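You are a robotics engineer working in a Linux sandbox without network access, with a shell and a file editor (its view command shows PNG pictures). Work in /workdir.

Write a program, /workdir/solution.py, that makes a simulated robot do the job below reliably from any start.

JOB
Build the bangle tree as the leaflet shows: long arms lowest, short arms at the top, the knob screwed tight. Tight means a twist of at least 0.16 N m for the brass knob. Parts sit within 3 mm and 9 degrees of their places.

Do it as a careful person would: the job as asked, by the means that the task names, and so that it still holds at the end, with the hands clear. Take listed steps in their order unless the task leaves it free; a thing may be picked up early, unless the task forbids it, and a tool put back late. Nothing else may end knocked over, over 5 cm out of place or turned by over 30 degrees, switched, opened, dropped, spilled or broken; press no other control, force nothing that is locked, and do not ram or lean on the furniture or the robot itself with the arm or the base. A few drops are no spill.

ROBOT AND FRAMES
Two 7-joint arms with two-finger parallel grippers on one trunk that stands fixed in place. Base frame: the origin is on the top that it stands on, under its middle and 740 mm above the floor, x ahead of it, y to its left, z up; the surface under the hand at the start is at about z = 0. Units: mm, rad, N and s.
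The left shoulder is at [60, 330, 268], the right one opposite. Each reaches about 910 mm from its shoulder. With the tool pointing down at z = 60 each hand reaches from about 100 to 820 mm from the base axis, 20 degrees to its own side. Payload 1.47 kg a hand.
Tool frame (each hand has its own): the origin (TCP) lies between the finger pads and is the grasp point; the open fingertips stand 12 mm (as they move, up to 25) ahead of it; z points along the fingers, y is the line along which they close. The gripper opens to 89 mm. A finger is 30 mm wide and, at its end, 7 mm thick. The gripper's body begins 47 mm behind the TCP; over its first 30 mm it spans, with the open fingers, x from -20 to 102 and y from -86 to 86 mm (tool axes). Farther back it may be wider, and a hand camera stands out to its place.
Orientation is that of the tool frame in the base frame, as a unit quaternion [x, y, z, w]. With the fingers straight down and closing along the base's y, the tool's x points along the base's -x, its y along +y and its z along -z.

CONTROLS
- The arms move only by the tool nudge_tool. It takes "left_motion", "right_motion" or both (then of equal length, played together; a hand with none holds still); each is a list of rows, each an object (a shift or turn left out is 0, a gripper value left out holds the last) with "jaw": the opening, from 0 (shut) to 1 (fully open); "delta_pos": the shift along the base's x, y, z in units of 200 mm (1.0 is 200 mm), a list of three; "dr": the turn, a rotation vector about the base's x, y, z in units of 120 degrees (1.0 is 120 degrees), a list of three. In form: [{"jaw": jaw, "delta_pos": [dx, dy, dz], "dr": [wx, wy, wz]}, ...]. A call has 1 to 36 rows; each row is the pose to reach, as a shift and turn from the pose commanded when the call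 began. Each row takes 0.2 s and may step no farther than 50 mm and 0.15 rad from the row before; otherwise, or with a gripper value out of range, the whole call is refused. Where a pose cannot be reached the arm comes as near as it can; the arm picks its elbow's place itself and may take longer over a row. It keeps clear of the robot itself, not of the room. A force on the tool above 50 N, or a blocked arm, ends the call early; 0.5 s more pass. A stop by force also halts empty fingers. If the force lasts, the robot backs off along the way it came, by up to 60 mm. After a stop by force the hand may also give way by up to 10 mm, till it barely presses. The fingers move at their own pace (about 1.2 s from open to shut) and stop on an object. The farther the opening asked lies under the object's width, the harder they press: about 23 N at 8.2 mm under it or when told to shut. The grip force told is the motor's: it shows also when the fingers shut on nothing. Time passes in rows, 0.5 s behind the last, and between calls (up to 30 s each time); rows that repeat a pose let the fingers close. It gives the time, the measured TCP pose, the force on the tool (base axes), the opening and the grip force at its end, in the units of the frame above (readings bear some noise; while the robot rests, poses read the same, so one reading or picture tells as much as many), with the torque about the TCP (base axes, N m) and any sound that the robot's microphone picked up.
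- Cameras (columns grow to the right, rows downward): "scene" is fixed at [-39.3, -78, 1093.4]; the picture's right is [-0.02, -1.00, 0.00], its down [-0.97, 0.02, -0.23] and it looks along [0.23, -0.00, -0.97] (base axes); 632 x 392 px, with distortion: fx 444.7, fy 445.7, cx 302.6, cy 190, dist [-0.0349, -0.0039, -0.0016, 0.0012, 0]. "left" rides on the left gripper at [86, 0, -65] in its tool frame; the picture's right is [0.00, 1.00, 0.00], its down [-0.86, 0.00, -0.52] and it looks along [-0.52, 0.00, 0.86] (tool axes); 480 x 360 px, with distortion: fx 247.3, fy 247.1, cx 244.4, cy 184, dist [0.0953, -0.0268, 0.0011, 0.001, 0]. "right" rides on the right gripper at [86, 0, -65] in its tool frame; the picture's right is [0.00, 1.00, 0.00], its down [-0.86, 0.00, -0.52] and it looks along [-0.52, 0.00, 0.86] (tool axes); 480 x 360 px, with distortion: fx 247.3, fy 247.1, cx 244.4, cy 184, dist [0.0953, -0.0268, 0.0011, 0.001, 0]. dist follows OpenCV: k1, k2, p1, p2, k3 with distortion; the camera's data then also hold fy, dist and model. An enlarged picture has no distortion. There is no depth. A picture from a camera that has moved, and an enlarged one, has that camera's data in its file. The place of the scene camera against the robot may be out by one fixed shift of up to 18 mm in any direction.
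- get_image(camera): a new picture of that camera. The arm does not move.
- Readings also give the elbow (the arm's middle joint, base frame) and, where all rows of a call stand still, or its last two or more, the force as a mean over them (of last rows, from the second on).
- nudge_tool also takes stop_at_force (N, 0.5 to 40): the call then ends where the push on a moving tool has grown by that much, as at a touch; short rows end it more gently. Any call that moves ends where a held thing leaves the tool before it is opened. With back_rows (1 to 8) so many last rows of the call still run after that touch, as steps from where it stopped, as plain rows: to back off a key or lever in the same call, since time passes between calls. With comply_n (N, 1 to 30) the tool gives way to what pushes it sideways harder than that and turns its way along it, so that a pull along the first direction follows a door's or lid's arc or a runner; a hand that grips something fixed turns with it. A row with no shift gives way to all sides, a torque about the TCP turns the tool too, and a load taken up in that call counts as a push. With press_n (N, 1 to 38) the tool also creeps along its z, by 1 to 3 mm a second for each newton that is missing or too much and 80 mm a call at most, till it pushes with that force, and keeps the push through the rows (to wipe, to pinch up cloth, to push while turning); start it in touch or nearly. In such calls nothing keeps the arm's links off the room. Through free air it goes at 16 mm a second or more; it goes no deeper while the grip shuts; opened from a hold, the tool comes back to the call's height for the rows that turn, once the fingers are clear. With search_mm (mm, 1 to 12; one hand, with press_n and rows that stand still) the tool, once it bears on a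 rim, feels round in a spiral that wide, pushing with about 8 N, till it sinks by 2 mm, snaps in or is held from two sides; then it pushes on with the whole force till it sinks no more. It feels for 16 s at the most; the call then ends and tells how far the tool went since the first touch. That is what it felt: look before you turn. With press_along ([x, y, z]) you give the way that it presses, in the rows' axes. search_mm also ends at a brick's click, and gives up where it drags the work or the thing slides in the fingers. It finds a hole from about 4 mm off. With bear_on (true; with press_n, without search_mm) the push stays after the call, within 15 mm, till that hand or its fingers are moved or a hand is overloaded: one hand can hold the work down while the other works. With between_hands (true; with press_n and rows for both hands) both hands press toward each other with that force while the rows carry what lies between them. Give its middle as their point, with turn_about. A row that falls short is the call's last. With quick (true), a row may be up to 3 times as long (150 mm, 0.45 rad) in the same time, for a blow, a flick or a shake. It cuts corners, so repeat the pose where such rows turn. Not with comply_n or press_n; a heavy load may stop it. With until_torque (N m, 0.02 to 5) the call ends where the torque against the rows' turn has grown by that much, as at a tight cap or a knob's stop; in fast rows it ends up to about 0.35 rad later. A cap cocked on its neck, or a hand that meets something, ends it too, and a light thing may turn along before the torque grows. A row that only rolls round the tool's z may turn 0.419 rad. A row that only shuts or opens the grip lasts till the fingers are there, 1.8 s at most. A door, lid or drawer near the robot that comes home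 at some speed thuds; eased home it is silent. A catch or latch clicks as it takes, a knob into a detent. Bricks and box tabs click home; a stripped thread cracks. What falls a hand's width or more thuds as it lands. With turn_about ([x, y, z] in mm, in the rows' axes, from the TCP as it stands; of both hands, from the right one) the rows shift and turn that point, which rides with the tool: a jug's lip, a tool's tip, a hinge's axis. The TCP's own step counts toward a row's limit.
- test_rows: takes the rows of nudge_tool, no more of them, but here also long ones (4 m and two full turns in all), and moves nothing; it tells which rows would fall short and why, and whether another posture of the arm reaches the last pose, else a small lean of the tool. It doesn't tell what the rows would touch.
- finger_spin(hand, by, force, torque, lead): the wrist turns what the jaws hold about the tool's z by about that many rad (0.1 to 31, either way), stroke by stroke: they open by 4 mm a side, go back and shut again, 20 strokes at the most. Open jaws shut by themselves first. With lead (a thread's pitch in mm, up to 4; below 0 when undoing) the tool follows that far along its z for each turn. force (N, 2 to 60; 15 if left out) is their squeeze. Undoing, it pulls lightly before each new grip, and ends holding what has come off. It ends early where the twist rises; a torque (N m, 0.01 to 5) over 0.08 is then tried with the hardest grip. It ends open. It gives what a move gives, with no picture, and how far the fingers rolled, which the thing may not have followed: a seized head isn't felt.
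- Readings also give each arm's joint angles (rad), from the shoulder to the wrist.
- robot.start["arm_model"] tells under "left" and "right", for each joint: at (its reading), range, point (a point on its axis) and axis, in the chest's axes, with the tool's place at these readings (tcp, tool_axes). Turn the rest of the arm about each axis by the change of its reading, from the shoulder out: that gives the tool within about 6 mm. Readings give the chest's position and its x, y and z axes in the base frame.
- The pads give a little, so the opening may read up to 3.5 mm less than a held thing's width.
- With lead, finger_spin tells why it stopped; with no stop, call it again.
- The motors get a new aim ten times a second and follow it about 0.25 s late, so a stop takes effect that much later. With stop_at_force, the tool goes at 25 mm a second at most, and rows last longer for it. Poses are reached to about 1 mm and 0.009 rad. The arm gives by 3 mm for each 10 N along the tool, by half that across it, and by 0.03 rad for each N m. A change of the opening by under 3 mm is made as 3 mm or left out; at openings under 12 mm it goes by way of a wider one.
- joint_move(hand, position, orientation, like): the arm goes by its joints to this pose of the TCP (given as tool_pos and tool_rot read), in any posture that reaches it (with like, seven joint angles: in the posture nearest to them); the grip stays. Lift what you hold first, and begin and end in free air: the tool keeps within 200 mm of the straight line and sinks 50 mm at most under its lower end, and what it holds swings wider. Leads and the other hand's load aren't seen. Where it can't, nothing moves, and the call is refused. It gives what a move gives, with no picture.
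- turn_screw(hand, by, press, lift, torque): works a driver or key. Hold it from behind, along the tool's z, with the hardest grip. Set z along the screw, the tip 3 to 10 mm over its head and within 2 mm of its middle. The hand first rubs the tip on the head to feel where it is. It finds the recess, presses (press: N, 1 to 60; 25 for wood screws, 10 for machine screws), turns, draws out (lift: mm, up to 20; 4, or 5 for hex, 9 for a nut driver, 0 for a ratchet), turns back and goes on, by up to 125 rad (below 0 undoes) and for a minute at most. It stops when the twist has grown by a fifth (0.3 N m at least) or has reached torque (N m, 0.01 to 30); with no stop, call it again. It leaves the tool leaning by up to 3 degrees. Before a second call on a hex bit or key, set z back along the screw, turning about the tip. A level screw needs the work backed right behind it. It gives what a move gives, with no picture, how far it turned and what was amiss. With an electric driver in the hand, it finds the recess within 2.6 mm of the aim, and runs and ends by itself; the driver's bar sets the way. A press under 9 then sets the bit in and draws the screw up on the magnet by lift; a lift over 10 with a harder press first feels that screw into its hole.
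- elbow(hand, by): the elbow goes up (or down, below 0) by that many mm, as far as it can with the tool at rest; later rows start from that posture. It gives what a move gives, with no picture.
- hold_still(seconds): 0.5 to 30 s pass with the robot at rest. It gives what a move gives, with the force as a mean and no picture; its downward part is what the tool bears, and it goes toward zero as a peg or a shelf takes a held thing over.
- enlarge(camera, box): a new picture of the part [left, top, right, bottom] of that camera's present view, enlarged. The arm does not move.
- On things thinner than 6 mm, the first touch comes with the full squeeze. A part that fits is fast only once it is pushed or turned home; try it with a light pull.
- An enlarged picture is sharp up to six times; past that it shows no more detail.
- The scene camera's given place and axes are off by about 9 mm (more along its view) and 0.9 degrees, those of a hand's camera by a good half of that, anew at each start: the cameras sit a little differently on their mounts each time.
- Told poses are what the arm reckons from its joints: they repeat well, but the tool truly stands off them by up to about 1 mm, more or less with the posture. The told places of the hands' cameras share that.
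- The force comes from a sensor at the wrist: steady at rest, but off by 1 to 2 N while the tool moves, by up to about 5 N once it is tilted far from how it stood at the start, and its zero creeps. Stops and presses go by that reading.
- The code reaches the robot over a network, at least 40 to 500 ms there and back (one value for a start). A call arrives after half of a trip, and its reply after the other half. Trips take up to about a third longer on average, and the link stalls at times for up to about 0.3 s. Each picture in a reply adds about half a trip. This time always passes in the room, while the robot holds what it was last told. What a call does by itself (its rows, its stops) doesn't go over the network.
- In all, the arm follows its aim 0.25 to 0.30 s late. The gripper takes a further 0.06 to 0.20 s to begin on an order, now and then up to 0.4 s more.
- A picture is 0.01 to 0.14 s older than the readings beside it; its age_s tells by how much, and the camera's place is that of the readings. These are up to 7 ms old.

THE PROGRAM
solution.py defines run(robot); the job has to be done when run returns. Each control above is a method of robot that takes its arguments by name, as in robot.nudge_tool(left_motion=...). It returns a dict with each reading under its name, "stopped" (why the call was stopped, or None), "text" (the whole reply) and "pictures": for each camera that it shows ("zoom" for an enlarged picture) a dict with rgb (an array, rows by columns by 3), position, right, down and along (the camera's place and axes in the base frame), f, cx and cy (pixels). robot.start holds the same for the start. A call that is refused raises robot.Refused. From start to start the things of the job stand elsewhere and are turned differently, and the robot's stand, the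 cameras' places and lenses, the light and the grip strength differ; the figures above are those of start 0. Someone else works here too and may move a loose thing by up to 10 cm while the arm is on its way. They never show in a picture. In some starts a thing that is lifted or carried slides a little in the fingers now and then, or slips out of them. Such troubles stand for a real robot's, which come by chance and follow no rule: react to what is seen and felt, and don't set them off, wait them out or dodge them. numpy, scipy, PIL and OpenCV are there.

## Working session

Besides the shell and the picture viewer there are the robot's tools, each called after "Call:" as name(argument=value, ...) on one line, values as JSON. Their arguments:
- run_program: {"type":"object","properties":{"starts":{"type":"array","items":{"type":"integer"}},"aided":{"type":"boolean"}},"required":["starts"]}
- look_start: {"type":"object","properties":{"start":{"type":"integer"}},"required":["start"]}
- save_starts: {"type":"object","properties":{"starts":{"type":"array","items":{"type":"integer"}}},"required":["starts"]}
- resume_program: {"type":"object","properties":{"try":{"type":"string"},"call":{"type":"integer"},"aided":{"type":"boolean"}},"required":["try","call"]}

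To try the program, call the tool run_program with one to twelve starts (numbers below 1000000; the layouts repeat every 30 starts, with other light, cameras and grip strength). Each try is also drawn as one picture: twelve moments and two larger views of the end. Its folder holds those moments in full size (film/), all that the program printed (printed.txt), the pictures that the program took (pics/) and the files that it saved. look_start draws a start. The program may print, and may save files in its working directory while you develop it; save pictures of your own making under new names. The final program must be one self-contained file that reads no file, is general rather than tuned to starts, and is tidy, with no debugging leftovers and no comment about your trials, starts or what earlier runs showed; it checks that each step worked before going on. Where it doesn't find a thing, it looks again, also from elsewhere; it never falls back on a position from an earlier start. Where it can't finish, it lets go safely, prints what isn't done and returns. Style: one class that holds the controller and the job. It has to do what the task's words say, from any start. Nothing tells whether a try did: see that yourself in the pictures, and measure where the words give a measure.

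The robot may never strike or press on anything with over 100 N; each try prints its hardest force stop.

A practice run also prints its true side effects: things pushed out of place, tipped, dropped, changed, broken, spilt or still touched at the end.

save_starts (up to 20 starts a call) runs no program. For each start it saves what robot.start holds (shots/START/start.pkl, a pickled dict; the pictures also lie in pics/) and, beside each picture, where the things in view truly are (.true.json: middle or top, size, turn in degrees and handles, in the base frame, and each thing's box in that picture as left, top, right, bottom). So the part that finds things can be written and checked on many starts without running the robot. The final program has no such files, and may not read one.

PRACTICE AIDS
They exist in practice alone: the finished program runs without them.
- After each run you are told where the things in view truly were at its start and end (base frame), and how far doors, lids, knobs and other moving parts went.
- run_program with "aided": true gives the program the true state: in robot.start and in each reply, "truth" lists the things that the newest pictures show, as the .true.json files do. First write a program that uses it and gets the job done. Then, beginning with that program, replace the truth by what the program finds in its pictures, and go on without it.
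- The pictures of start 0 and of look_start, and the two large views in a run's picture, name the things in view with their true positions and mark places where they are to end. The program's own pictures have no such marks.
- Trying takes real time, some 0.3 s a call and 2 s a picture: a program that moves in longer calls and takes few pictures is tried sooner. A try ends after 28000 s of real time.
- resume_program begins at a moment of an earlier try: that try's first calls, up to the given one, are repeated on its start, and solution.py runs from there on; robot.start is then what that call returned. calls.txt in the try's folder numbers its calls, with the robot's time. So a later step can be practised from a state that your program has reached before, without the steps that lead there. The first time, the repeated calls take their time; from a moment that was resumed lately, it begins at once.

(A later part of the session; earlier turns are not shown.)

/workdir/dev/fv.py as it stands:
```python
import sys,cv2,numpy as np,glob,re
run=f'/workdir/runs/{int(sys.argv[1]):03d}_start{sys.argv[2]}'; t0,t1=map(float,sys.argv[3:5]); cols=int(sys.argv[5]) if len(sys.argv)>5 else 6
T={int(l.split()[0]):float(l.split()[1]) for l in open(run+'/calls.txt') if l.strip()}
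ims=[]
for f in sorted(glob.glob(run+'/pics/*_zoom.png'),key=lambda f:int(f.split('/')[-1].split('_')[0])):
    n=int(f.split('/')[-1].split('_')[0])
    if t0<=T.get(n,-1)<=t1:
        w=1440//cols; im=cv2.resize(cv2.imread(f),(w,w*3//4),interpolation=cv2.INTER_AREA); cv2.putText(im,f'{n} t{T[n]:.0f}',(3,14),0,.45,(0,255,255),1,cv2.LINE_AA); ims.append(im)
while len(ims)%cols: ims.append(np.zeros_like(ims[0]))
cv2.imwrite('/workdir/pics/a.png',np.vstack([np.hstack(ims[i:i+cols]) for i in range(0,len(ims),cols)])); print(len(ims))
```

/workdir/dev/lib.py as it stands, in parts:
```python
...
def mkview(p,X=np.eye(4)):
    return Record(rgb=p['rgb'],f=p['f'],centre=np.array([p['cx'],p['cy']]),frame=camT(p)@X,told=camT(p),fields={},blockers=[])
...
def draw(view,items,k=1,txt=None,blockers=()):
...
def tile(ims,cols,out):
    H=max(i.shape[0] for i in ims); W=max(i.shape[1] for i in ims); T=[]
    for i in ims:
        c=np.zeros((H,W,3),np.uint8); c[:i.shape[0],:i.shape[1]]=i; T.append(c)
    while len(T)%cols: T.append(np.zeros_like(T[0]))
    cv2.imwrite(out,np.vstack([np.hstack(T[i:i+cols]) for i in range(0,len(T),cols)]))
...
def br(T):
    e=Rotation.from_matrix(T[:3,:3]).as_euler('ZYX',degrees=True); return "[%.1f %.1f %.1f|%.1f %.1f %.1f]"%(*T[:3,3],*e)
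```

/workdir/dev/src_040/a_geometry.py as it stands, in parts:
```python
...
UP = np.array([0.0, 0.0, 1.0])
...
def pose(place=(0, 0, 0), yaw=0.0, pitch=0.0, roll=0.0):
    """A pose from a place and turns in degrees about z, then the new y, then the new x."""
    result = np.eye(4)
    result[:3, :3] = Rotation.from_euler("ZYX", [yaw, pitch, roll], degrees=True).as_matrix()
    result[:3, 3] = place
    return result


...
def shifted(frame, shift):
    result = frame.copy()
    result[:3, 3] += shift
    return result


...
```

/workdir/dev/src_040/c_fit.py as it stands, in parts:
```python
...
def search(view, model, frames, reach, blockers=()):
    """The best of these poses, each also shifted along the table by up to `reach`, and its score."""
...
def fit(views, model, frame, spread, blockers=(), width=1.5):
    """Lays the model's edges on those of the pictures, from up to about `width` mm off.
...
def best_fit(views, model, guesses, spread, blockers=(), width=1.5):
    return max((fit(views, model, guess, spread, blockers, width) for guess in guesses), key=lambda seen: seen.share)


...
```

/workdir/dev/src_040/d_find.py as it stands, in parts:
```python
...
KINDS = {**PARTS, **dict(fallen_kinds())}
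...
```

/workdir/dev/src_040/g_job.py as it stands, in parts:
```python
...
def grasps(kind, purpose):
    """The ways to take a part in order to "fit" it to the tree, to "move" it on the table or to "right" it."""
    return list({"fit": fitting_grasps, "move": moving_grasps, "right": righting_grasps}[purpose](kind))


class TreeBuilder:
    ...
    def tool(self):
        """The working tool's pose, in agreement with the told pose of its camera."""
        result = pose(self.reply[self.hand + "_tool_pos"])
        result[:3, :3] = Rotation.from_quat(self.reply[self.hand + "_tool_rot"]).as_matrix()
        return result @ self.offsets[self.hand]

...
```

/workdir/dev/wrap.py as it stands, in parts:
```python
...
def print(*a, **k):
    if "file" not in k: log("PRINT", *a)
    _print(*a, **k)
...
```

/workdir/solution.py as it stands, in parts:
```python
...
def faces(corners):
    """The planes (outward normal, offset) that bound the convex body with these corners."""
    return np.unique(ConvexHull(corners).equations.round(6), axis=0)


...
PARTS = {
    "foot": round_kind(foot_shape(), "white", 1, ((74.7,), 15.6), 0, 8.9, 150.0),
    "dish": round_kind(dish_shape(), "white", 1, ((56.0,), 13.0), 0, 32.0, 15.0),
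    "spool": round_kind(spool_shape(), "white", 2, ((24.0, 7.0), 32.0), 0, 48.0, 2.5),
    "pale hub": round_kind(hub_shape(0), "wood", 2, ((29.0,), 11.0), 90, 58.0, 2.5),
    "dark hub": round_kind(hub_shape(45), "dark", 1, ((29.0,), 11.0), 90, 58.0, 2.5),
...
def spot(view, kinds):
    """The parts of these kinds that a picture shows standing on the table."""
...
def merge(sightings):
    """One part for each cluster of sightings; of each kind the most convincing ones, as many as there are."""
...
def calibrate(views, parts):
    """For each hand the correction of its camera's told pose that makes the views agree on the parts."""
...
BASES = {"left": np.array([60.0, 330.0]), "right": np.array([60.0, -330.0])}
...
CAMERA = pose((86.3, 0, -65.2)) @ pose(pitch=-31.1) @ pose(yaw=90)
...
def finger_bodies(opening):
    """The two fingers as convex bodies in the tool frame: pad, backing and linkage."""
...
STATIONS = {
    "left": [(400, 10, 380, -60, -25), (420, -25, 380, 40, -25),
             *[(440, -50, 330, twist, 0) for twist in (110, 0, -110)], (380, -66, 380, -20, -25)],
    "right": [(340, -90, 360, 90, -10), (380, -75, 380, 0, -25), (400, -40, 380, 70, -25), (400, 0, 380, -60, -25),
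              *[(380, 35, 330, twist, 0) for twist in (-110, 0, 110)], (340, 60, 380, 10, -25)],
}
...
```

View /workdir/pics/a.png

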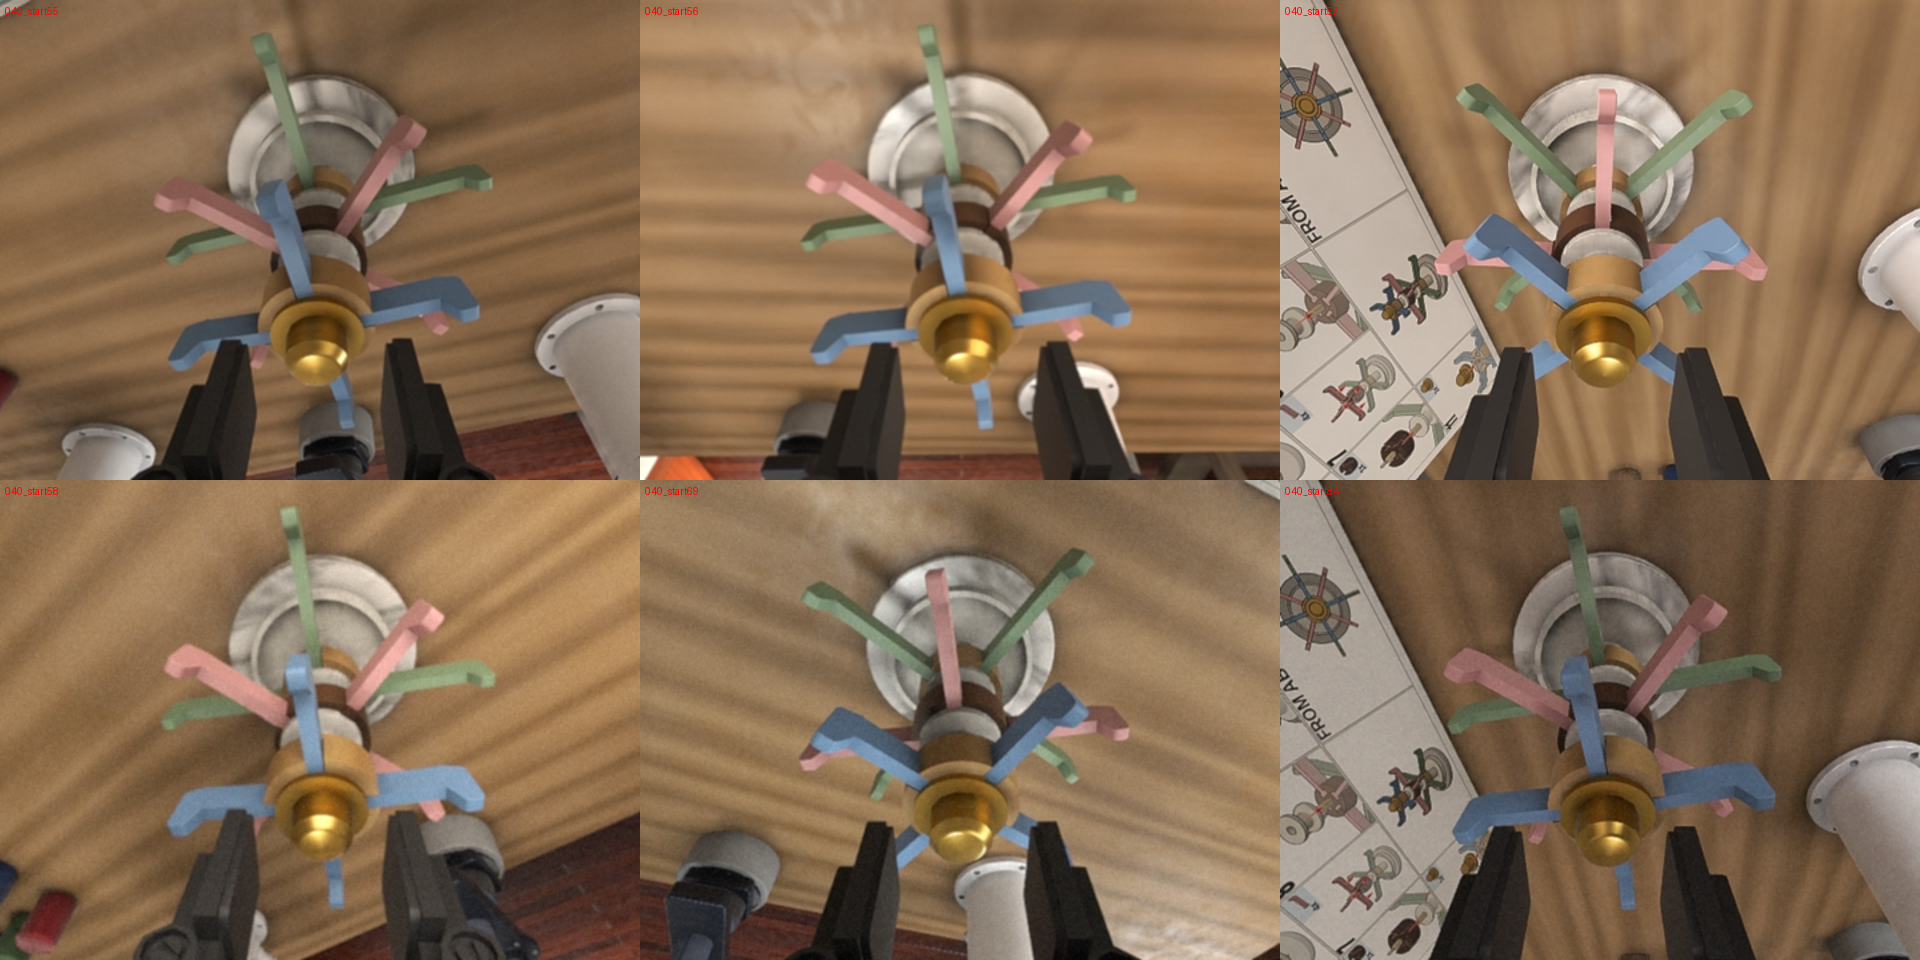

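```bash
cd /workdir; sed -n 1165,1200p runs/040_start58/calls.txt | tr '\n' ';'; python3 dev/fv.py 40 58 1230 1470 4; ls runs/040_start58/film
```

```text
1165 1266.4 s nudge_tool;1166 1266.5 s test_rows;1167 1266.6 s test_rows;1168 1268.1 s nudge_tool;1169 1269.2 s hold_still;1170 1269.3 s enlarge;1171 1269.7 s test_rows;1172 1269.8 s test_rows;1173 1271.5 s nudge_tool;1174 1272.6 s hold_still;1175 1272.7 s enlarge;1176 1273.3 s test_rows;1177 1274.8 s nudge_tool;1178 1274.9 s test_rows;1179 1275.8 s nudge_tool;1180 1275.9 s test_rows;1181 1277.5 s nudge_tool;1182 1277.7 s test_rows;1183 1279.1 s nudge_tool;1184 1279.2 s test_rows;1185 1280.0 s nudge_tool;1186 1280.3 s test_rows;1187 1281.2 s nudge_tool;1188 1281.3 s test_rows;1189 1282.9 s nudge_tool;1190 1283.0 s test_rows;1191 1284.7 s nudge_tool;1192 1304.0 s finger_spin;1193 1304.2 s test_rows;1194 1306.3 s nudge_tool;1195 1307.6 s nudge_tool;1196 1307.9 s test_rows;1197 1308.0 s test_rows;1198 1310.9 s nudge_tool;1199 1312.0 s hold_still;1200 1312.1 s enlarge;20
00_0s.png
01_39s.png
02_90s.png
03_172s.png
04_247s.png
05_382s.png
06_526s.png
07_803s.png
08_939s.png
09_1098s.png
10_1373s.png
11_1581s.png
```

View /workdir/pics/a.png

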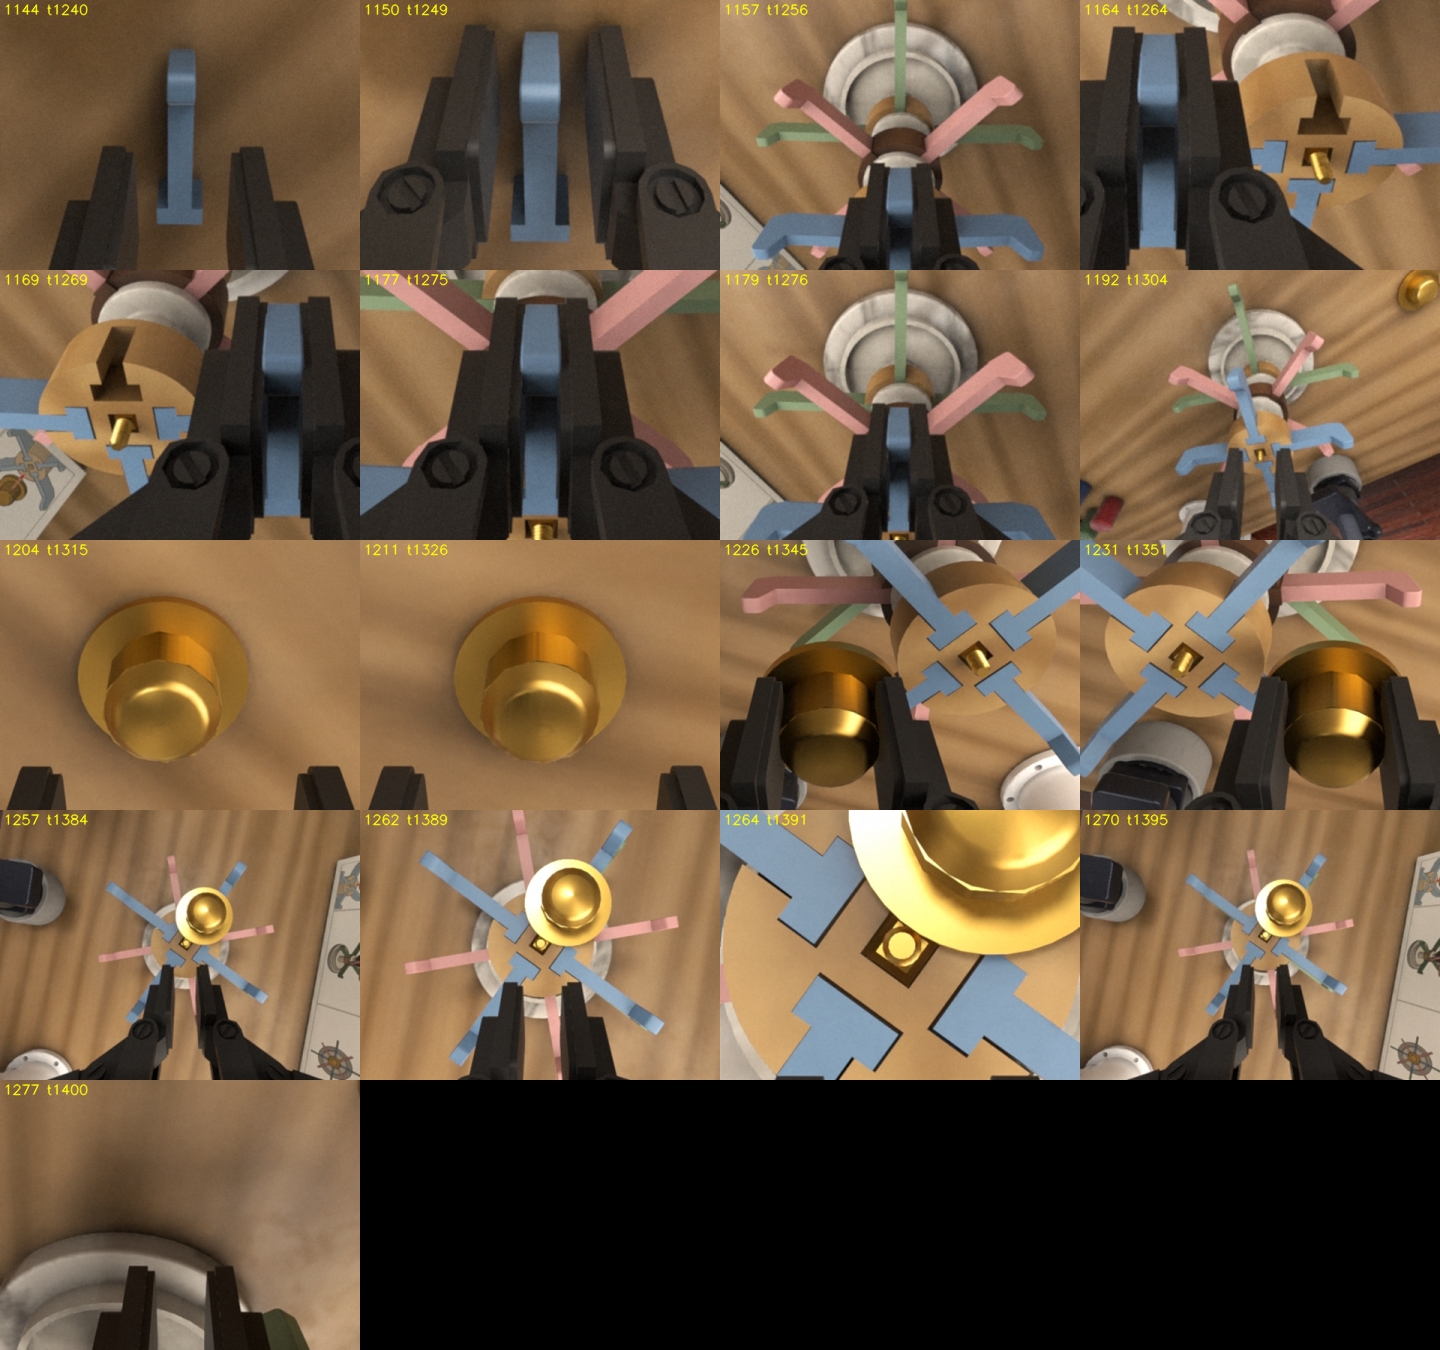

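```bash
cd /workdir; sed -n 1200,1294p runs/040_start58/calls.txt | grep -v test_rows | tr '\n' ';'; python3 dev/fv.py 40 58 1340 1600 4; ls runs/040_start58/pics | sort -n | grep png | tail -22 | tr '\n' ' '; python3 - <<'E'
import cv2,numpy as np,glob
run='/workdir/runs/040_start58'
F=sorted(glob.glob(run+'/pics/*_zoom.png'),key=lambda f:int(f.split('/')[-1].split('_')[0]))
F=[f for f in F if int(f.split('/')[-1].split('_')[0])>=1226]
ims=[]
for f in F:
    im=cv2.resize(cv2.imread(f),(400,300),interpolation=cv2.INTER_AREA); cv2.putText(im,f.split('/')[-1],(3,14),0,.45,(0,255,255),1,cv2.LINE_AA); ims.append(im)
while len(ims)%4: ims.append(np.zeros_like(ims[0]))
cv2.imwrite('/workdir/pics/a.png',np.vstack([np.hstack(ims[i:i+4]) for i in range(0,len(ims),4)]))
E
```

```text
1200 1312.1 s enlarge;1203 1314.2 s nudge_tool;1204 1315.3 s hold_still;1205 1315.4 s enlarge;1206 1316.7 s hold_still;1207 1316.8 s enlarge;1210 1324.8 s nudge_tool;1211 1326.0 s elbow;1212 1327.1 s hold_still;1213 1327.2 s enlarge;1216 1332.8 s nudge_tool;1218 1335.0 s nudge_tool;1219 1336.2 s hold_still;1220 1336.3 s enlarge;1223 1341.0 s nudge_tool;1225 1344.0 s nudge_tool;1226 1345.1 s hold_still;1227 1345.2 s enlarge;1230 1350.3 s nudge_tool;1231 1351.4 s hold_still;1232 1351.6 s enlarge;1234 1354.8 s nudge_tool;1235 1358.7 s joint_move;1238 1361.6 s nudge_tool;1240 1364.8 s nudge_tool;1241 1366.2 s elbow;1243 1368.6 s nudge_tool;1244 1369.8 s hold_still;1245 1369.8 s enlarge;1247 1373.3 s nudge_tool;1249 1377.0 s nudge_tool;1250 1378.2 s hold_still;1251 1378.4 s enlarge;1253 1380.2 s nudge_tool;1255 1382.4 s nudge_tool;1256 1383.9 s nudge_tool;1258 1386.3 s nudge_tool;1260 1388.6 s nudge_tool;1263 1390.3 s nudge_tool;1264 1391.4 s hold_still;1265 1391.5 s enlarge;1268 1393.6 s nudge_tool;1269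 1394.8 s hold_still;1270 1394.9 s enlarge;1272 1396.9 s nudge_tool;1274 1397.9 s nudge_tool;1276 1399.7 s nudge_tool;1278 1401.6 s nudge_tool;1279 1467.7 s finger_spin;1280 1531.4 s finger_spin;1281 1565.7 s finger_spin;1282 1566.8 s nudge_tool;1284 1568.2 s nudge_tool;1287 1570.5 s nudge_tool;1288 1571.6 s hold_still;1289 1571.7 s enlarge;1290 1573.7 s nudge_tool;1291 1574.5 s nudge_tool;1293 1577.3 s nudge_tool;1294 1580.8 s joint_move;12
1157_zoom.png 1164_zoom.png 1169_zoom.png 1177_zoom.png 1179_zoom.png 1192_zoom.png 1204_zoom.png 1211_zoom.png 1226_zoom.png 1231_zoom.png 1257_zoom.png 1262_zoom.png 1264_zoom.png 1270_zoom.png 1277_zoom.png 1284_zoom.png 1289_zoom.png 1302_zoom.png 1309_zoom.png 1323_zoom.png 1328_zoom.png 1349_zoom.png 
```

View /workdir/pics/a.png

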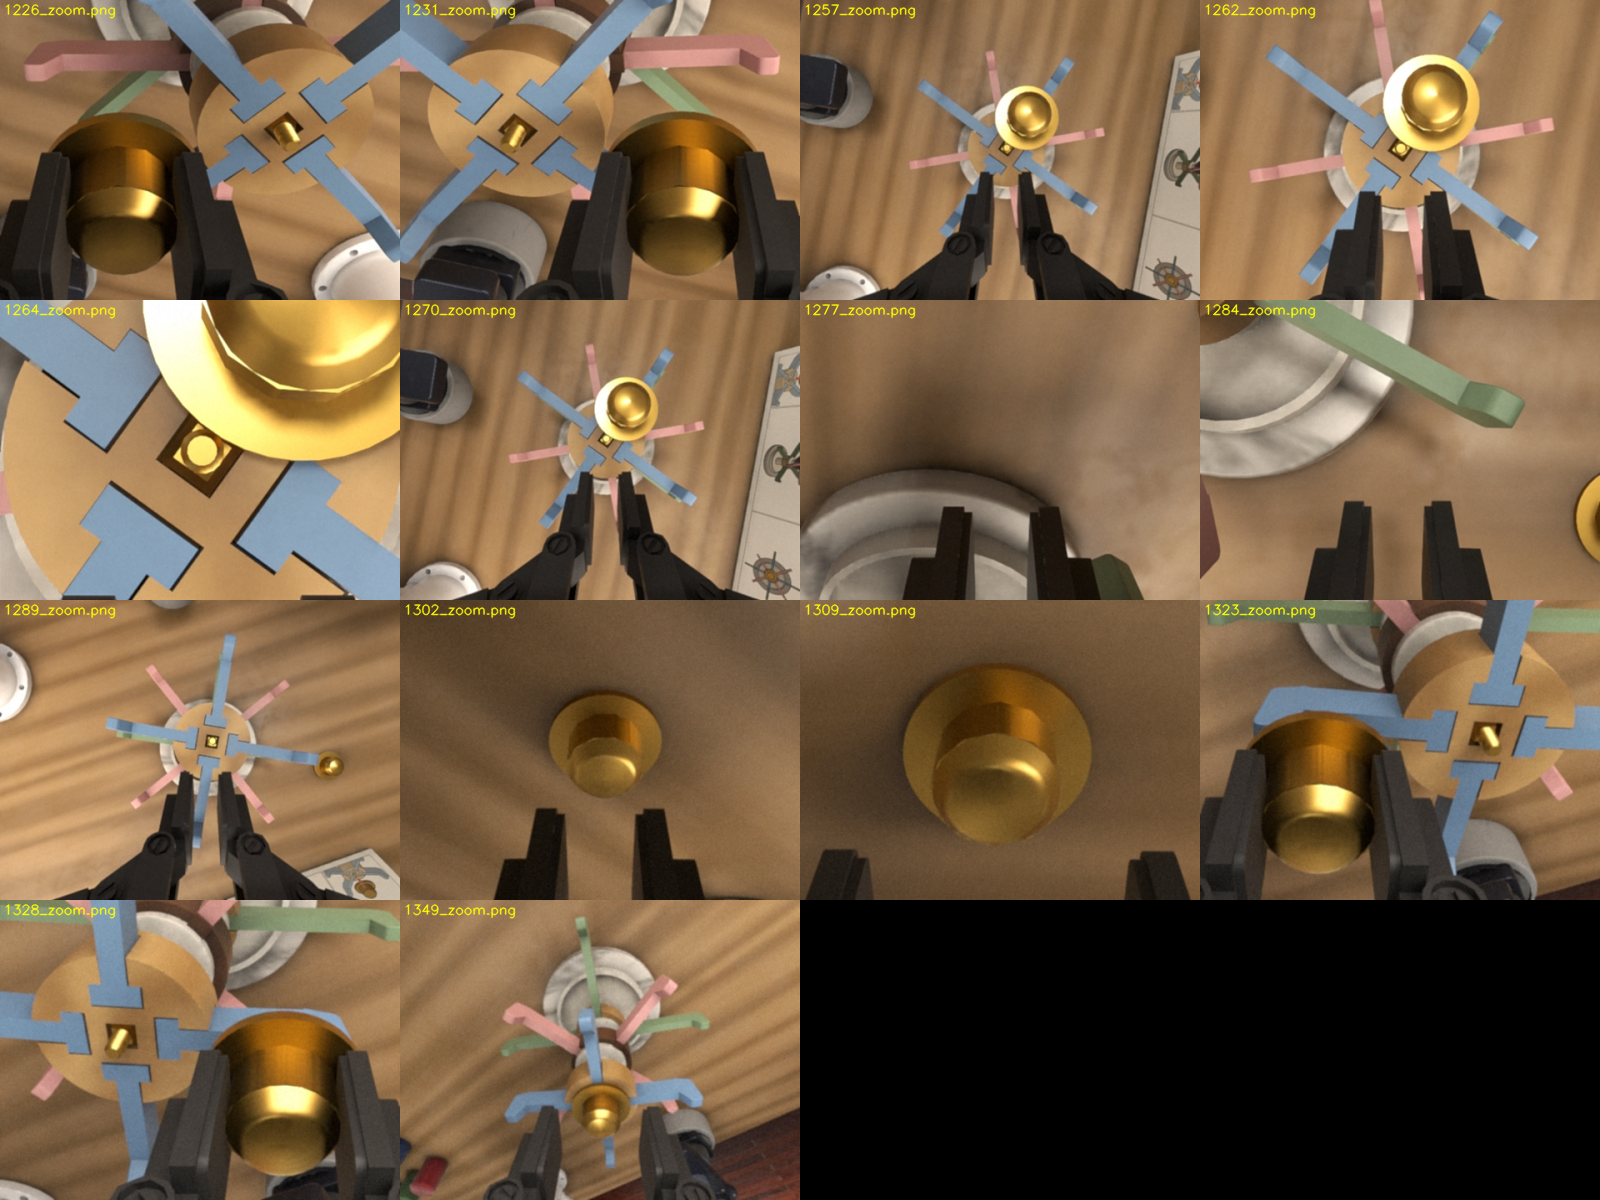

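```bash
cd /workdir; grep -n "THREAD_DEPTH\|KNOB_TORQUE\|^PROBES\|^SLOT_DEPTH\|^POST_TOP\|^TREE" solution.py | head -20; sed -n '/^def fitting_grasps/,/^def moving_grasps/p' solution.py; sed -n '/    def play/,/    def skin_at/p' solution.py; sed -n '/^def round_kind/,/^def fallen_kinds/p' solution.py
cat > dev/t_58.py <<'E'
from lib import *
run='/workdir/runs/040_start58'
def load(n,X=np.eye(4),op=14):
    p=json.load(open(f'{run}/pics/{n:03d}_zoom.json')); p['rgb']=cv2.imread(f'{run}/pics/{n:03d}_zoom.png')[:,:,::-1].copy(); v=mkview(p,X)
    v.tool=v.told@inv(CAMERA); v.blockers=[([faces(b) for b in finger_bodies(op)],v.tool)]; return v
ALL=sorted(int(f.split('/')[-1].split('_')[0]) for f in glob.glob(run+'/pics/*_zoom.png'))
n_left=len(STATIONS['left']); N=ALL[:n_left+len(STATIONS['right'])]
views=[load(n) for n in N]
for i,v in enumerate(views): v.hand='left' if i<n_left else 'right'
parts=merge([s for v in views for s in spot(v,PARTS)]); M={h:np.eye(4) for h in BASES}
for _ in range(3):
    for h,c in calibrate(views,parts).items():
        M[h]=M[h]@c
        for v in views: v.frame=v.frame@c if v.hand==h else v.frame
print({h:br(m) for h,m in M.items()})
pickle.dump(M,open('/tmp/M58.pkl','wb'))
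for n in (1204,1211,1226,1231,1302,1309,1323,1328): print(n,br(load(n).tool))
E
cd dev; python3 t_58.py
```

```text
852:POST_TOP, TREE_RADIUS, SLOT_RADIUS, SLOT_DEPTH, THREAD_DEPTH = 196.0, 122.0, 11.4, 18.0, 7.0
854:KNOB_TORQUE = 0.23
870:PROBES = (((0, 0), (0.9, 0), (-0.9, 0)), ((1.8, 0), (-1.8, 0), (0, 0)), ((0, 0.9), (0, -0.9)))
885:TREE = [("dish", pose(16 * UP)), *tier("pale hub", "long arm", 56, 0),
1762:        stages = [(THREAD_DEPTH + 3, 1.2)] if part.kind == "knob" else [(depth - 20, 1.2), (11, 5)]
1768:        return part.kind != "knob" or self.tool()[2, 3] < level + THREAD_DEPTH + 1.3
1795:            self.call("finger_spin", hand=self.hand, by=31, force=20, torque=KNOB_TORQUE, lead=1.0)
def fitting_grasps(kind):
    """An arm is taken close to its head, since a longer lever would turn it between the fingers."""
    about = KINDS[kind]
    places, yaws, leans = {0: 0}, range(0, 360, 15), (0,) if kind == "knob" else (0, 15, 24, 32, 40, -20)
    if about.length:
        places, yaws, leans = {36: 0, 42: 0.6, 48: 1.2}, (0, 180), (0, 12, 24, -15, -30)
    for place, yaw, lean in product(places, yaws, leans):
        tool = tool_pose((place - about.length / 2, 0, 0), yaw, lean)
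        yield grasp(tool, places[place] + abs(lean) / 30, about.width, about.floor)


def moving_grasps(kind):
    def play(self, poses, far=False, **options):
        """Takes the tool through the poses, one a row; a far way in stages, elbow up. True if nothing stopped it.

        Rows count from the commanded pose, which the joints follow only roughly. So it is kept track of as
        a running mean of the poses reached.
        """
        for rows in np.array_split(poses, (len(poses) - 1) // (12 if far else 36) + 1):
            if not self.reaches(rows):
                self.shun(poses[-1])
                raise RuntimeError(f"the {self.hand} hand would fall short")
            self.call("nudge_tool", **{self.hand + "_motion": as_rows(self.aim(), rows)}, **options)
            strayed = self.reply["stopped"] or gap(rows[-1], self.tool())[0] > 5
            self.aims[self.hand] = between(rows[-1], self.tool(), 1.0 if strayed else 0.5)
            if strayed:
                return False
            if far:
                self.raise_elbow()
        return True

    def follow(self, *legs, far=False):
        """Takes the tool along paths through free air, slowing down between them."""
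        poses = [self.aim()]
        for leg in legs:
            poses += paced([poses[-1], *leg], 40)
        if not self.play(poses[1:], far):
            raise RuntimeError(f"the {self.hand} hand didn't get there: {self.reply['stopped'] or 'it fell short'}")

    def rise(self, distance):
        if distance > 1:
            self.follow([shifted(self.aim(), distance * UP)])

    def lower(self, goal, force, stride):
        """Goes straight to the goal, feeling for a touch. True if there was none."""
        start = self.aim()
        count = int(gap(start, goal)[0] / stride) + 1
        return self.play([between(start, goal, (i + 1) / count) for i in range(count)], stop_at_force=force)

    def skin_at(self, tool):
def round_kind(model, colour, count, rings, period, width, floor):
    return Record(shape=model, colour=colour, count=count, rings=rings, period=period, width=width, floor=floor,
                  length=0, side=0, askew=False)


def arm_kind(length, colour):
    return altered(round_kind(arm_shape(length), colour, 4, None, 360, 8.0, 3.0), length=length)


# rings: the radii and the height of circles to look for; period: the turn after which it looks the same, 0 for any;
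# width and floor: how wide it is for the fingers, and how far these stay above the table.
PARTS = {
    "foot": round_kind(foot_shape(), "white", 1, ((74.7,), 15.6), 0, 8.9, 150.0),
    "dish": round_kind(dish_shape(), "white", 1, ((56.0,), 13.0), 0, 32.0, 15.0),
    "spool": round_kind(spool_shape(), "white", 2, ((24.0, 7.0), 32.0), 0, 48.0, 2.5),
    "pale hub": round_kind(hub_shape(0), "wood", 2, ((29.0,), 11.0), 90, 58.0, 2.5),
    "dark hub": round_kind(hub_shape(45), "dark", 1, ((29.0,), 11.0), 90, 58.0, 2.5),
    "knob": round_kind(knob_shape(), "brass", 1, ((23.0,), 3.9), 0, 29.5, 6.5),
    "long arm": arm_kind(103, "green"),
    "medium arm": arm_kind(84, "pink"),
    "short arm": arm_kind(65, "blue"),
}


def fallen_kinds():
{'left': '[1.4 5.3 -8.1|-0.2 -0.2 -0.4]', 'right': '[-0.0 4.0 -4.5|0.1 -0.3 -0.4]'}
1204 [230.1 -250.4 84.7|45.1 -0.3 -179.8]
1211 [227.2 -247.3 84.2|15.1 -0.2 -179.9]
1226 [256.8 11.6 241.3|18.7 0.1 -179.8]
1231 [292.2 -92.1 240.8|18.7 0.1 -179.8]
1302 [385.1 148.7 105.0|40.3 8.2 179.9]
1309 [368.1 131.1 85.0|-0.2 0.1 -179.9]
1323 [300.0 10.8 240.7|-26.2 -0.1 180.0]
1328 [252.3 -88.0 240.0|-26.2 -0.1 -180.0]
```

```bash
cd /workdir; cat > dev/t_58b.py <<'E'
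from lib import *
run='/workdir/runs/040_start58'
def load(n,X=np.eye(4),op=14):
    p=json.load(open(f'{run}/pics/{n:03d}_zoom.json')); p['rgb']=cv2.imread(f'{run}/pics/{n:03d}_zoom.png')[:,:,::-1].copy(); v=mkview(p,X)
    v.tool=v.told@inv(CAMERA); v.blockers=[([faces(b) for b in finger_bodies(op)],v.tool)]; return v
M=pickle.load(open('/tmp/M58.pkl','rb'))
K=KINDS['knob'].shape; H=KINDS['pale hub'].shape; ims=[]
ways=grasps('knob','fit'); print(br(inv(ways[0].holding)),br(ways[0].taking),ways[0].opening)
for pre,pair,hand in ((1211,(1226,1231),'right'),(1309,(1323,1328),'left'),(1309,(1323,1328),'right')):
    print(hand)
    v=load(pre,M[hand],50); g=pose((*v.tool[:2,3],0)); s=best_fit([v],K,[search(v,K,[g],8)[0]],(5,5,1,.001,.001,.1)); print(' table',s.share,br(s.frame))
    V=[load(n,M[hand],29.5) for n in pair]; G=[]
    for v in V:
        for spread in ((0.3,0.3,1,.001,.001,.05),(3,3,3,.001,.001,.05),(3,3,3,.05,.05,.05)):
            s=best_fit([v],K,[shifted(v.tool@inv(ways[0].holding),h*UP) for h in (-2,0,2)],spread,width=2)
            print('  knob in tool %.2f'%s.share,s.sighted,br(inv(v.tool)@s.frame))
        G.append(s.frame)
    T=best_fit(V,H,[search(V[0],H,[pose((276,-39,164),y) for y in range(0,90,3)],8)[0]],(3,3,1,.001,.001,.05)); print('  hub %.2f'%T.share,br(T.frame))
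    for v in V:
        s=fit([v],H,T.frame,(1,1,.5,.001,.001,.01)); print('   single %.2f'%s.share,br(s.frame))
    if hand=='right' and pre==1211 or hand=='left': ims+=[draw(v,[(K,g),(H,T.frame)],1.5) for v,g in zip(V,G)]
tile(ims,2,'/workdir/pics/a.png')
E
cd dev; python3 t_58b.py
```

```text
[0.0 -0.0 30.0|0.0 0.0 -180.0] [0.0 0.0 30.0|0.0 0.0 180.0] 43.5
right
 table 0.7875 [227.0 -247.1 -0.5|0.0 -0.0 -0.0]
  knob in tool 0.79 141 [-0.1 0.4 31.5|0.0 0.0 -180.0]
  knob in tool 0.80 141 [-0.1 0.4 31.5|0.0 0.0 -180.0]
  knob in tool 0.85 140 [-0.1 0.5 31.7|-0.0 0.5 179.4]
  knob in tool 0.79 141 [-0.1 0.4 31.4|0.0 0.0 -180.0]
  knob in tool 0.79 141 [-0.0 0.4 31.4|0.0 0.0 -180.0]
  knob in tool 0.84 143 [-0.1 0.3 31.8|0.0 0.7 -179.6]
  hub 0.74 [275.8 -40.0 163.6|63.3 0.1 0.1]
   single 0.79 [275.8 -40.0 163.3|63.3 0.1 0.1]
   single 0.73 [275.5 -40.0 163.5|63.3 0.1 0.1]
left
 table 0.7148760330578512 [367.9 131.6 -0.6|-0.0 0.0 -0.0]
  knob in tool 0.80 139 [-0.5 0.5 31.3|-0.0 -0.0 -180.0]
  knob in tool 0.79 139 [-0.6 0.5 31.4|-0.0 -0.0 -180.0]
  knob in tool 0.77 139 [-0.6 0.4 31.5|0.0 0.0 -179.5]
  knob in tool 0.83 139 [-0.5 0.5 31.3|-0.0 -0.0 -180.0]
  knob in tool 0.82 139 [-0.7 0.5 31.5|-0.0 -0.0 -180.0]
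  knob in tool 0.82 139 [-0.7 0.5 31.4|-0.0 -0.2 -179.8]
  hub 0.67 [274.5 -39.5 163.2|60.2 0.1 0.1]
   single 0.68 [274.2 -39.5 162.9|60.2 0.1 0.2]
   single 0.65 [274.4 -39.3 163.0|60.1 0.1 0.2]
right
 table 0.7231404958677686 [367.3 133.3 -4.4|-0.0 0.0 -0.0]
  knob in tool 0.79 145 [-1.0 -1.3 35.0|0.0 -0.0 180.0]
  knob in tool 0.77 145 [-1.3 -1.3 35.4|-0.0 0.0 180.0]
  knob in tool 0.78 145 [-1.3 -1.2 35.6|-0.0 0.3 179.9]
  knob in tool 0.78 144 [-1.0 -1.2 34.9|0.0 -0.0 180.0]
  knob in tool 0.76 145 [-1.3 -1.2 35.4|0.0 -0.0 180.0]
  knob in tool 0.79 144 [-1.3 -1.1 35.3|0.0 -0.1 179.6]
  hub 0.49 [274.6 -37.6 159.5|60.0 -0.0 0.0]
   single 0.68 [274.1 -37.5 159.1|59.8 0.1 0.1]
   single 0.65 [274.9 -37.6 159.1|59.8 0.0 0.1]
```

View /workdir/pics/a.png

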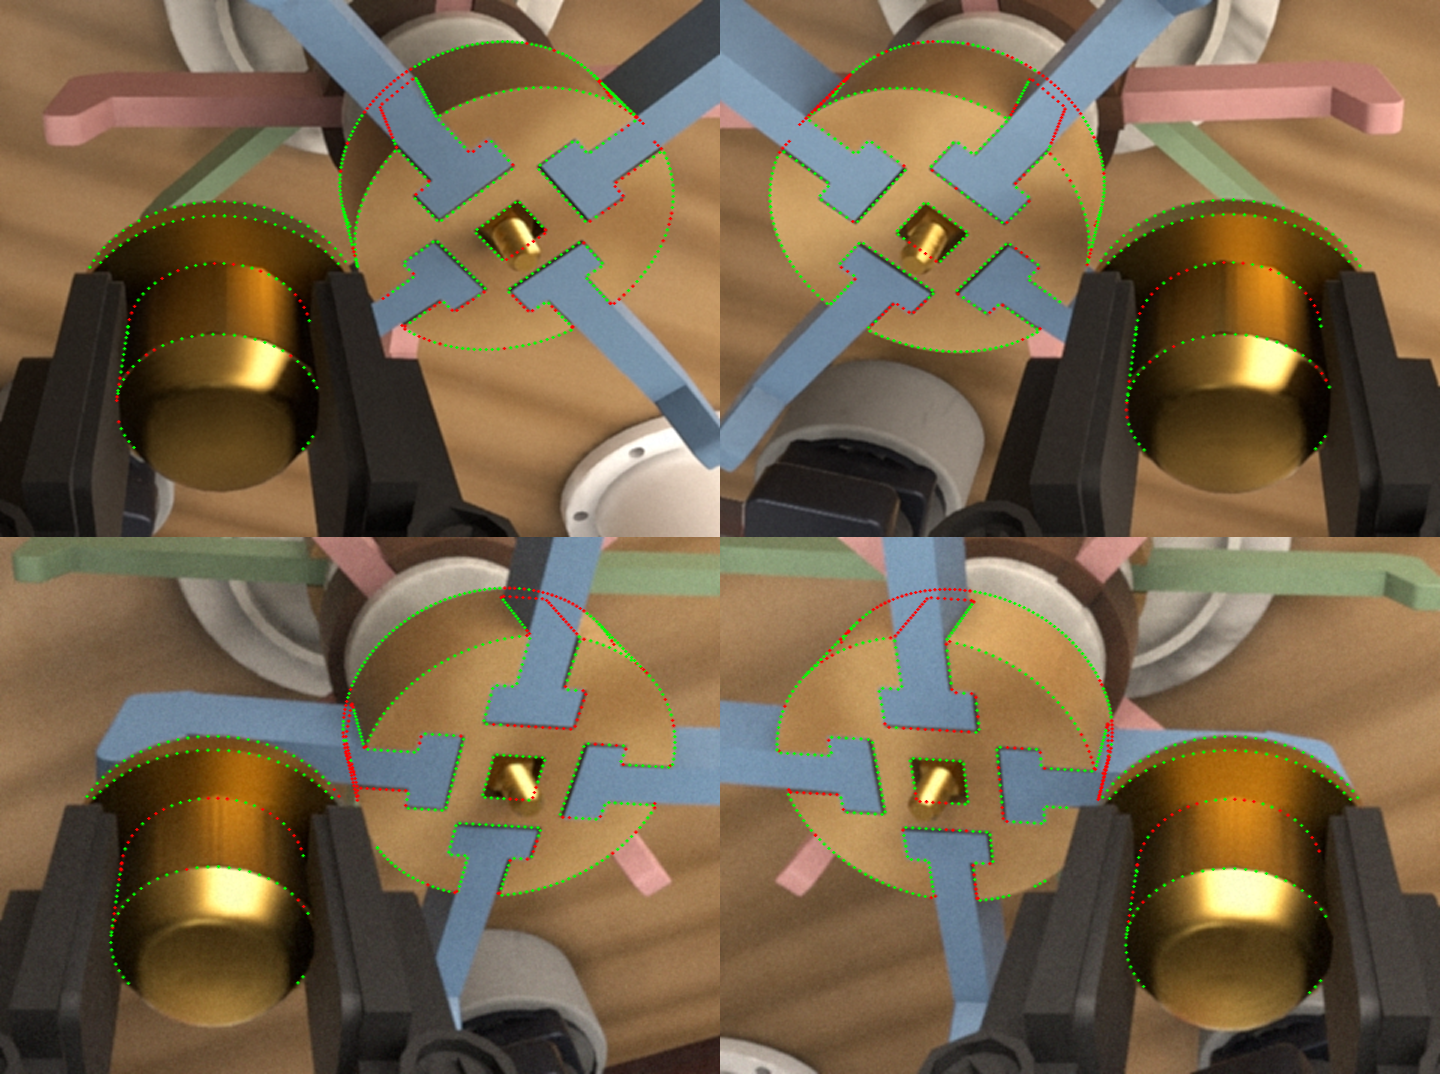

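```bash
cd /workdir; sed -n '/^class TreeBuilder/,/    def play/p' solution.py; cat dev/mk.sh; grep -n "knob" -r dev/*.py | head -20; ls runs | grep -E "^0(2|3)" | tr '\n' ' '; grep -h -i -B3 -A1 "finger_spin" runs/036_start*/printed.txt runs/035_start*/printed.txt 2>/dev/null | cut -c1-260 | head -40
```

```text
class TreeBuilder:
    """Drives the robot through the leaflet. A step that goes wrong raises RuntimeError and is tried again."""

    def __init__(self, robot):
        self.robot, self.reply = robot, robot.start
        self.lenses = {hand: robot.start["pictures"][hand] for hand in BASES}
        self.mounts = {hand: np.eye(4) for hand in BASES}
        self.offsets = {hand: np.eye(4) for hand in BASES}
        self.hand, self.aims = "right", {}
        self.shunned, self.planned, self.misses, self.doubts = [], [], [], []
        self.foot, self.load, self.pending, self.loose, self.built = None, None, None, [], []
        self.room, self.table, self.reserved, self.site_ready = stamp(ROBOT), None, stamp([]), False
        self.tight, self.tries = False, 0

    # -------------------------------------------------------------- moving

    def call(self, control, **arguments):
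        try:
            self.reply = getattr(self.robot, control)(**arguments)
        except self.robot.Refused as refusal:
            raise RuntimeError(f"{control} was refused: {refusal}") from refusal

    def tool(self):
        """The working tool's pose, in agreement with the told pose of its camera."""
        result = pose(self.reply[self.hand + "_tool_pos"])
        result[:3, :3] = Rotation.from_quat(self.reply[self.hand + "_tool_rot"]).as_matrix()
        return result @ self.offsets[self.hand]

    def aim(self):
        return self.aims.get(self.hand, self.tool())

    def force(self):
        return np.array(self.reply[self.hand + "_contact_force"])

    def opening(self):
        return self.reply[self.hand + "_opening"]

    def joints(self):
        return self.reply[self.hand + "_joint angles"]

    def set_jaws(self, opening):
        self.call("nudge_tool", **{self.hand + "_motion": [{"jaw": min(opening / FULL_OPENING, 1.0)}]})

    def reaches(self, poses):
        """Whether the working arm can go through these poses."""
        with suppress(self.robot.Refused):
            answer = self.robot.test_rows(**{self.hand + "_motion": as_rows(self.aim(), poses)})
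            return "fall short" not in answer["text"]
        return False

    def shun(self, tool, cost=100):
        """Makes a pose of the working hand costly at any height, by default out of the question."""
        self.shunned.append((self.hand, tool, cost))

    def raise_elbow(self):
        """Brings the elbow back up if it has swung out to the side, where the forearm could touch things."""
        if abs(np.sin(self.joints()[1:3]).prod()) > 0.3:
            with suppress(RuntimeError):
                self.call("elbow", hand=self.hand, by=400)

    def play(self, poses, far=False, **options):
#!/bin/bash
cd /workdir; cat dev/src/*.py > solution.py
if [ "$1" != final ]; then cat dev/wrap.py >> solution.py; [ -n "$1" ] && cat "$1" >> solution.py; fi
python3 -c "import ast;ast.parse(open('/workdir/solution.py').read())"
dev/ba.py:10:D={'arm':{**defaults(arm_shape),'long':103.,'med':84.,'short':65.},'hub':defaults(hub_shape),'spool':defaults(spool_shape),'dish':defaults(dish_shape),'knob':defaults(knob_shape),
dev/ba.py:13:      'knob':'rim flange body shoulder','foot':'rim top low half shoulder stud tip'}
dev/ba.py:15:G={'pale':('hub',pose((301,-228,0),79)),'dark':('hub',pose((248,-384,0),7)),'spool':('spool',pose((219,-268,0))),'dish':('dish',pose((429,-261,0))),'knob':('knob',pose((417.2,-438.5,0))),
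dev/ba.py:51:    for n in('spool','dish','knob'): H[gi[n]+2,gi[n]+2]+=1e9
dev/e28b.py:4:sub('b_shapes','''def knob_shape(rim=23.0, flange=3.9, body=14.55, shoulder=19.8, crown=11.0, top=27.0):
dev/e28b.py:6:'''def knob_shape(rim=23.0, flange=3.9, body=14.55, shoulder=19.8, crown=11.0, top=27.0, hole=3.2):
dev/e28b.py:90:    places, yaws, leans = {0: 0}, range(0, 360, 15), (0,) if kind == "knob" else (0, 15, 24, 32, 40, -20)
dev/e28c.py:122:        if about.length or part.kind == "knob":
dev/e28c.py:143:        if about.length or part.kind == "knob":
dev/e28c.py:332:        stages = [(THREAD_DEPTH + 3, 1.2)] if part.kind == "knob" else [(depth - 20, 1.2), (11, 5)]
dev/e28c.py:336:        if self.lower(goal, 4 if part.kind == "knob" else 10, 1):
dev/e28c.py:367:sub(G,'''            if part.kind != "knob":
dev/e30.py:5:sub('d_find','fallen("knob", pose(pitch=180), 2, rings=((23.0,), 25.0), width=46.0)','fallen("knob", pose(pitch=167.5), 2, rings=None, period=360, width=46.0)')
dev/e31.py:4:''','''    An arm on its side is pinched for this by the upper wing of its head. An arm or the knob upside down is only
dev/e31.py:8:        for way, angle in product(ways, np.radians(range(-120, 121, 15))):''','''        wanted = 115 if kind == "knob (upside down)" else 0
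dev/e32.py:39:        return part.kind != "knob" or self.tool()[2, 3] < level + THREAD_DEPTH + 1.3
dev/e32.py:47:                raise RuntimeError("the knob has left the fingers")
dev/g_job_v1.py:6:         ("pale hub", 164, 0), *[("short arm", 168, 0)] * 4, ("knob", 186, 0)]
dev/g_job_v1.py:27:        leans = (0,) if kind == "knob" else (0, 15, 24, 32, 40, -20)
dev/g_job_v1.py:444:        lowest = 11 if part.kind == "knob" else 3
020_start0 020_start2 021_start0 022_start13 022_start16 022_start3 022_start4 022_start8 022_start9 023_start0 023_start16 023_start2 023_start9 024_start13 024_start16 024_start2 024_start29 024_start3 024_start4 024_start8 024_start9 025_start29 025_start3 025_start9 026_start9 027_start1 027_start16 027_start18 027_start19 027_start2 027_start28 027_start29 027_start3 027_start4 027_start5 027_start6 027_start9 028_start0 028_start18 028_start2 028_start5 029_start1 029_start10 029_start11 029_start14 029_start15 029_start19 030_start1 031_start10 031_start17 031_start20 031_start21 031_start22 031_start23 031_start24 031_start25 031_start26 031_start27 031_start28 031_start9 032_start9 033_start20 034_start33 034_start34 034_start36 034_start37 034_start38 034_start39 034_start42 034_start43 034_start46 034_start49 034_start50 034_start59 035_start50 036_start40 036_start50 036_start52 037_start30 037_start31 037_start32 037_start35 037_start41 037_start44 038_start52 039_start45 039_start47 039_start48 039_start51 039_start53 039_start54 
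```

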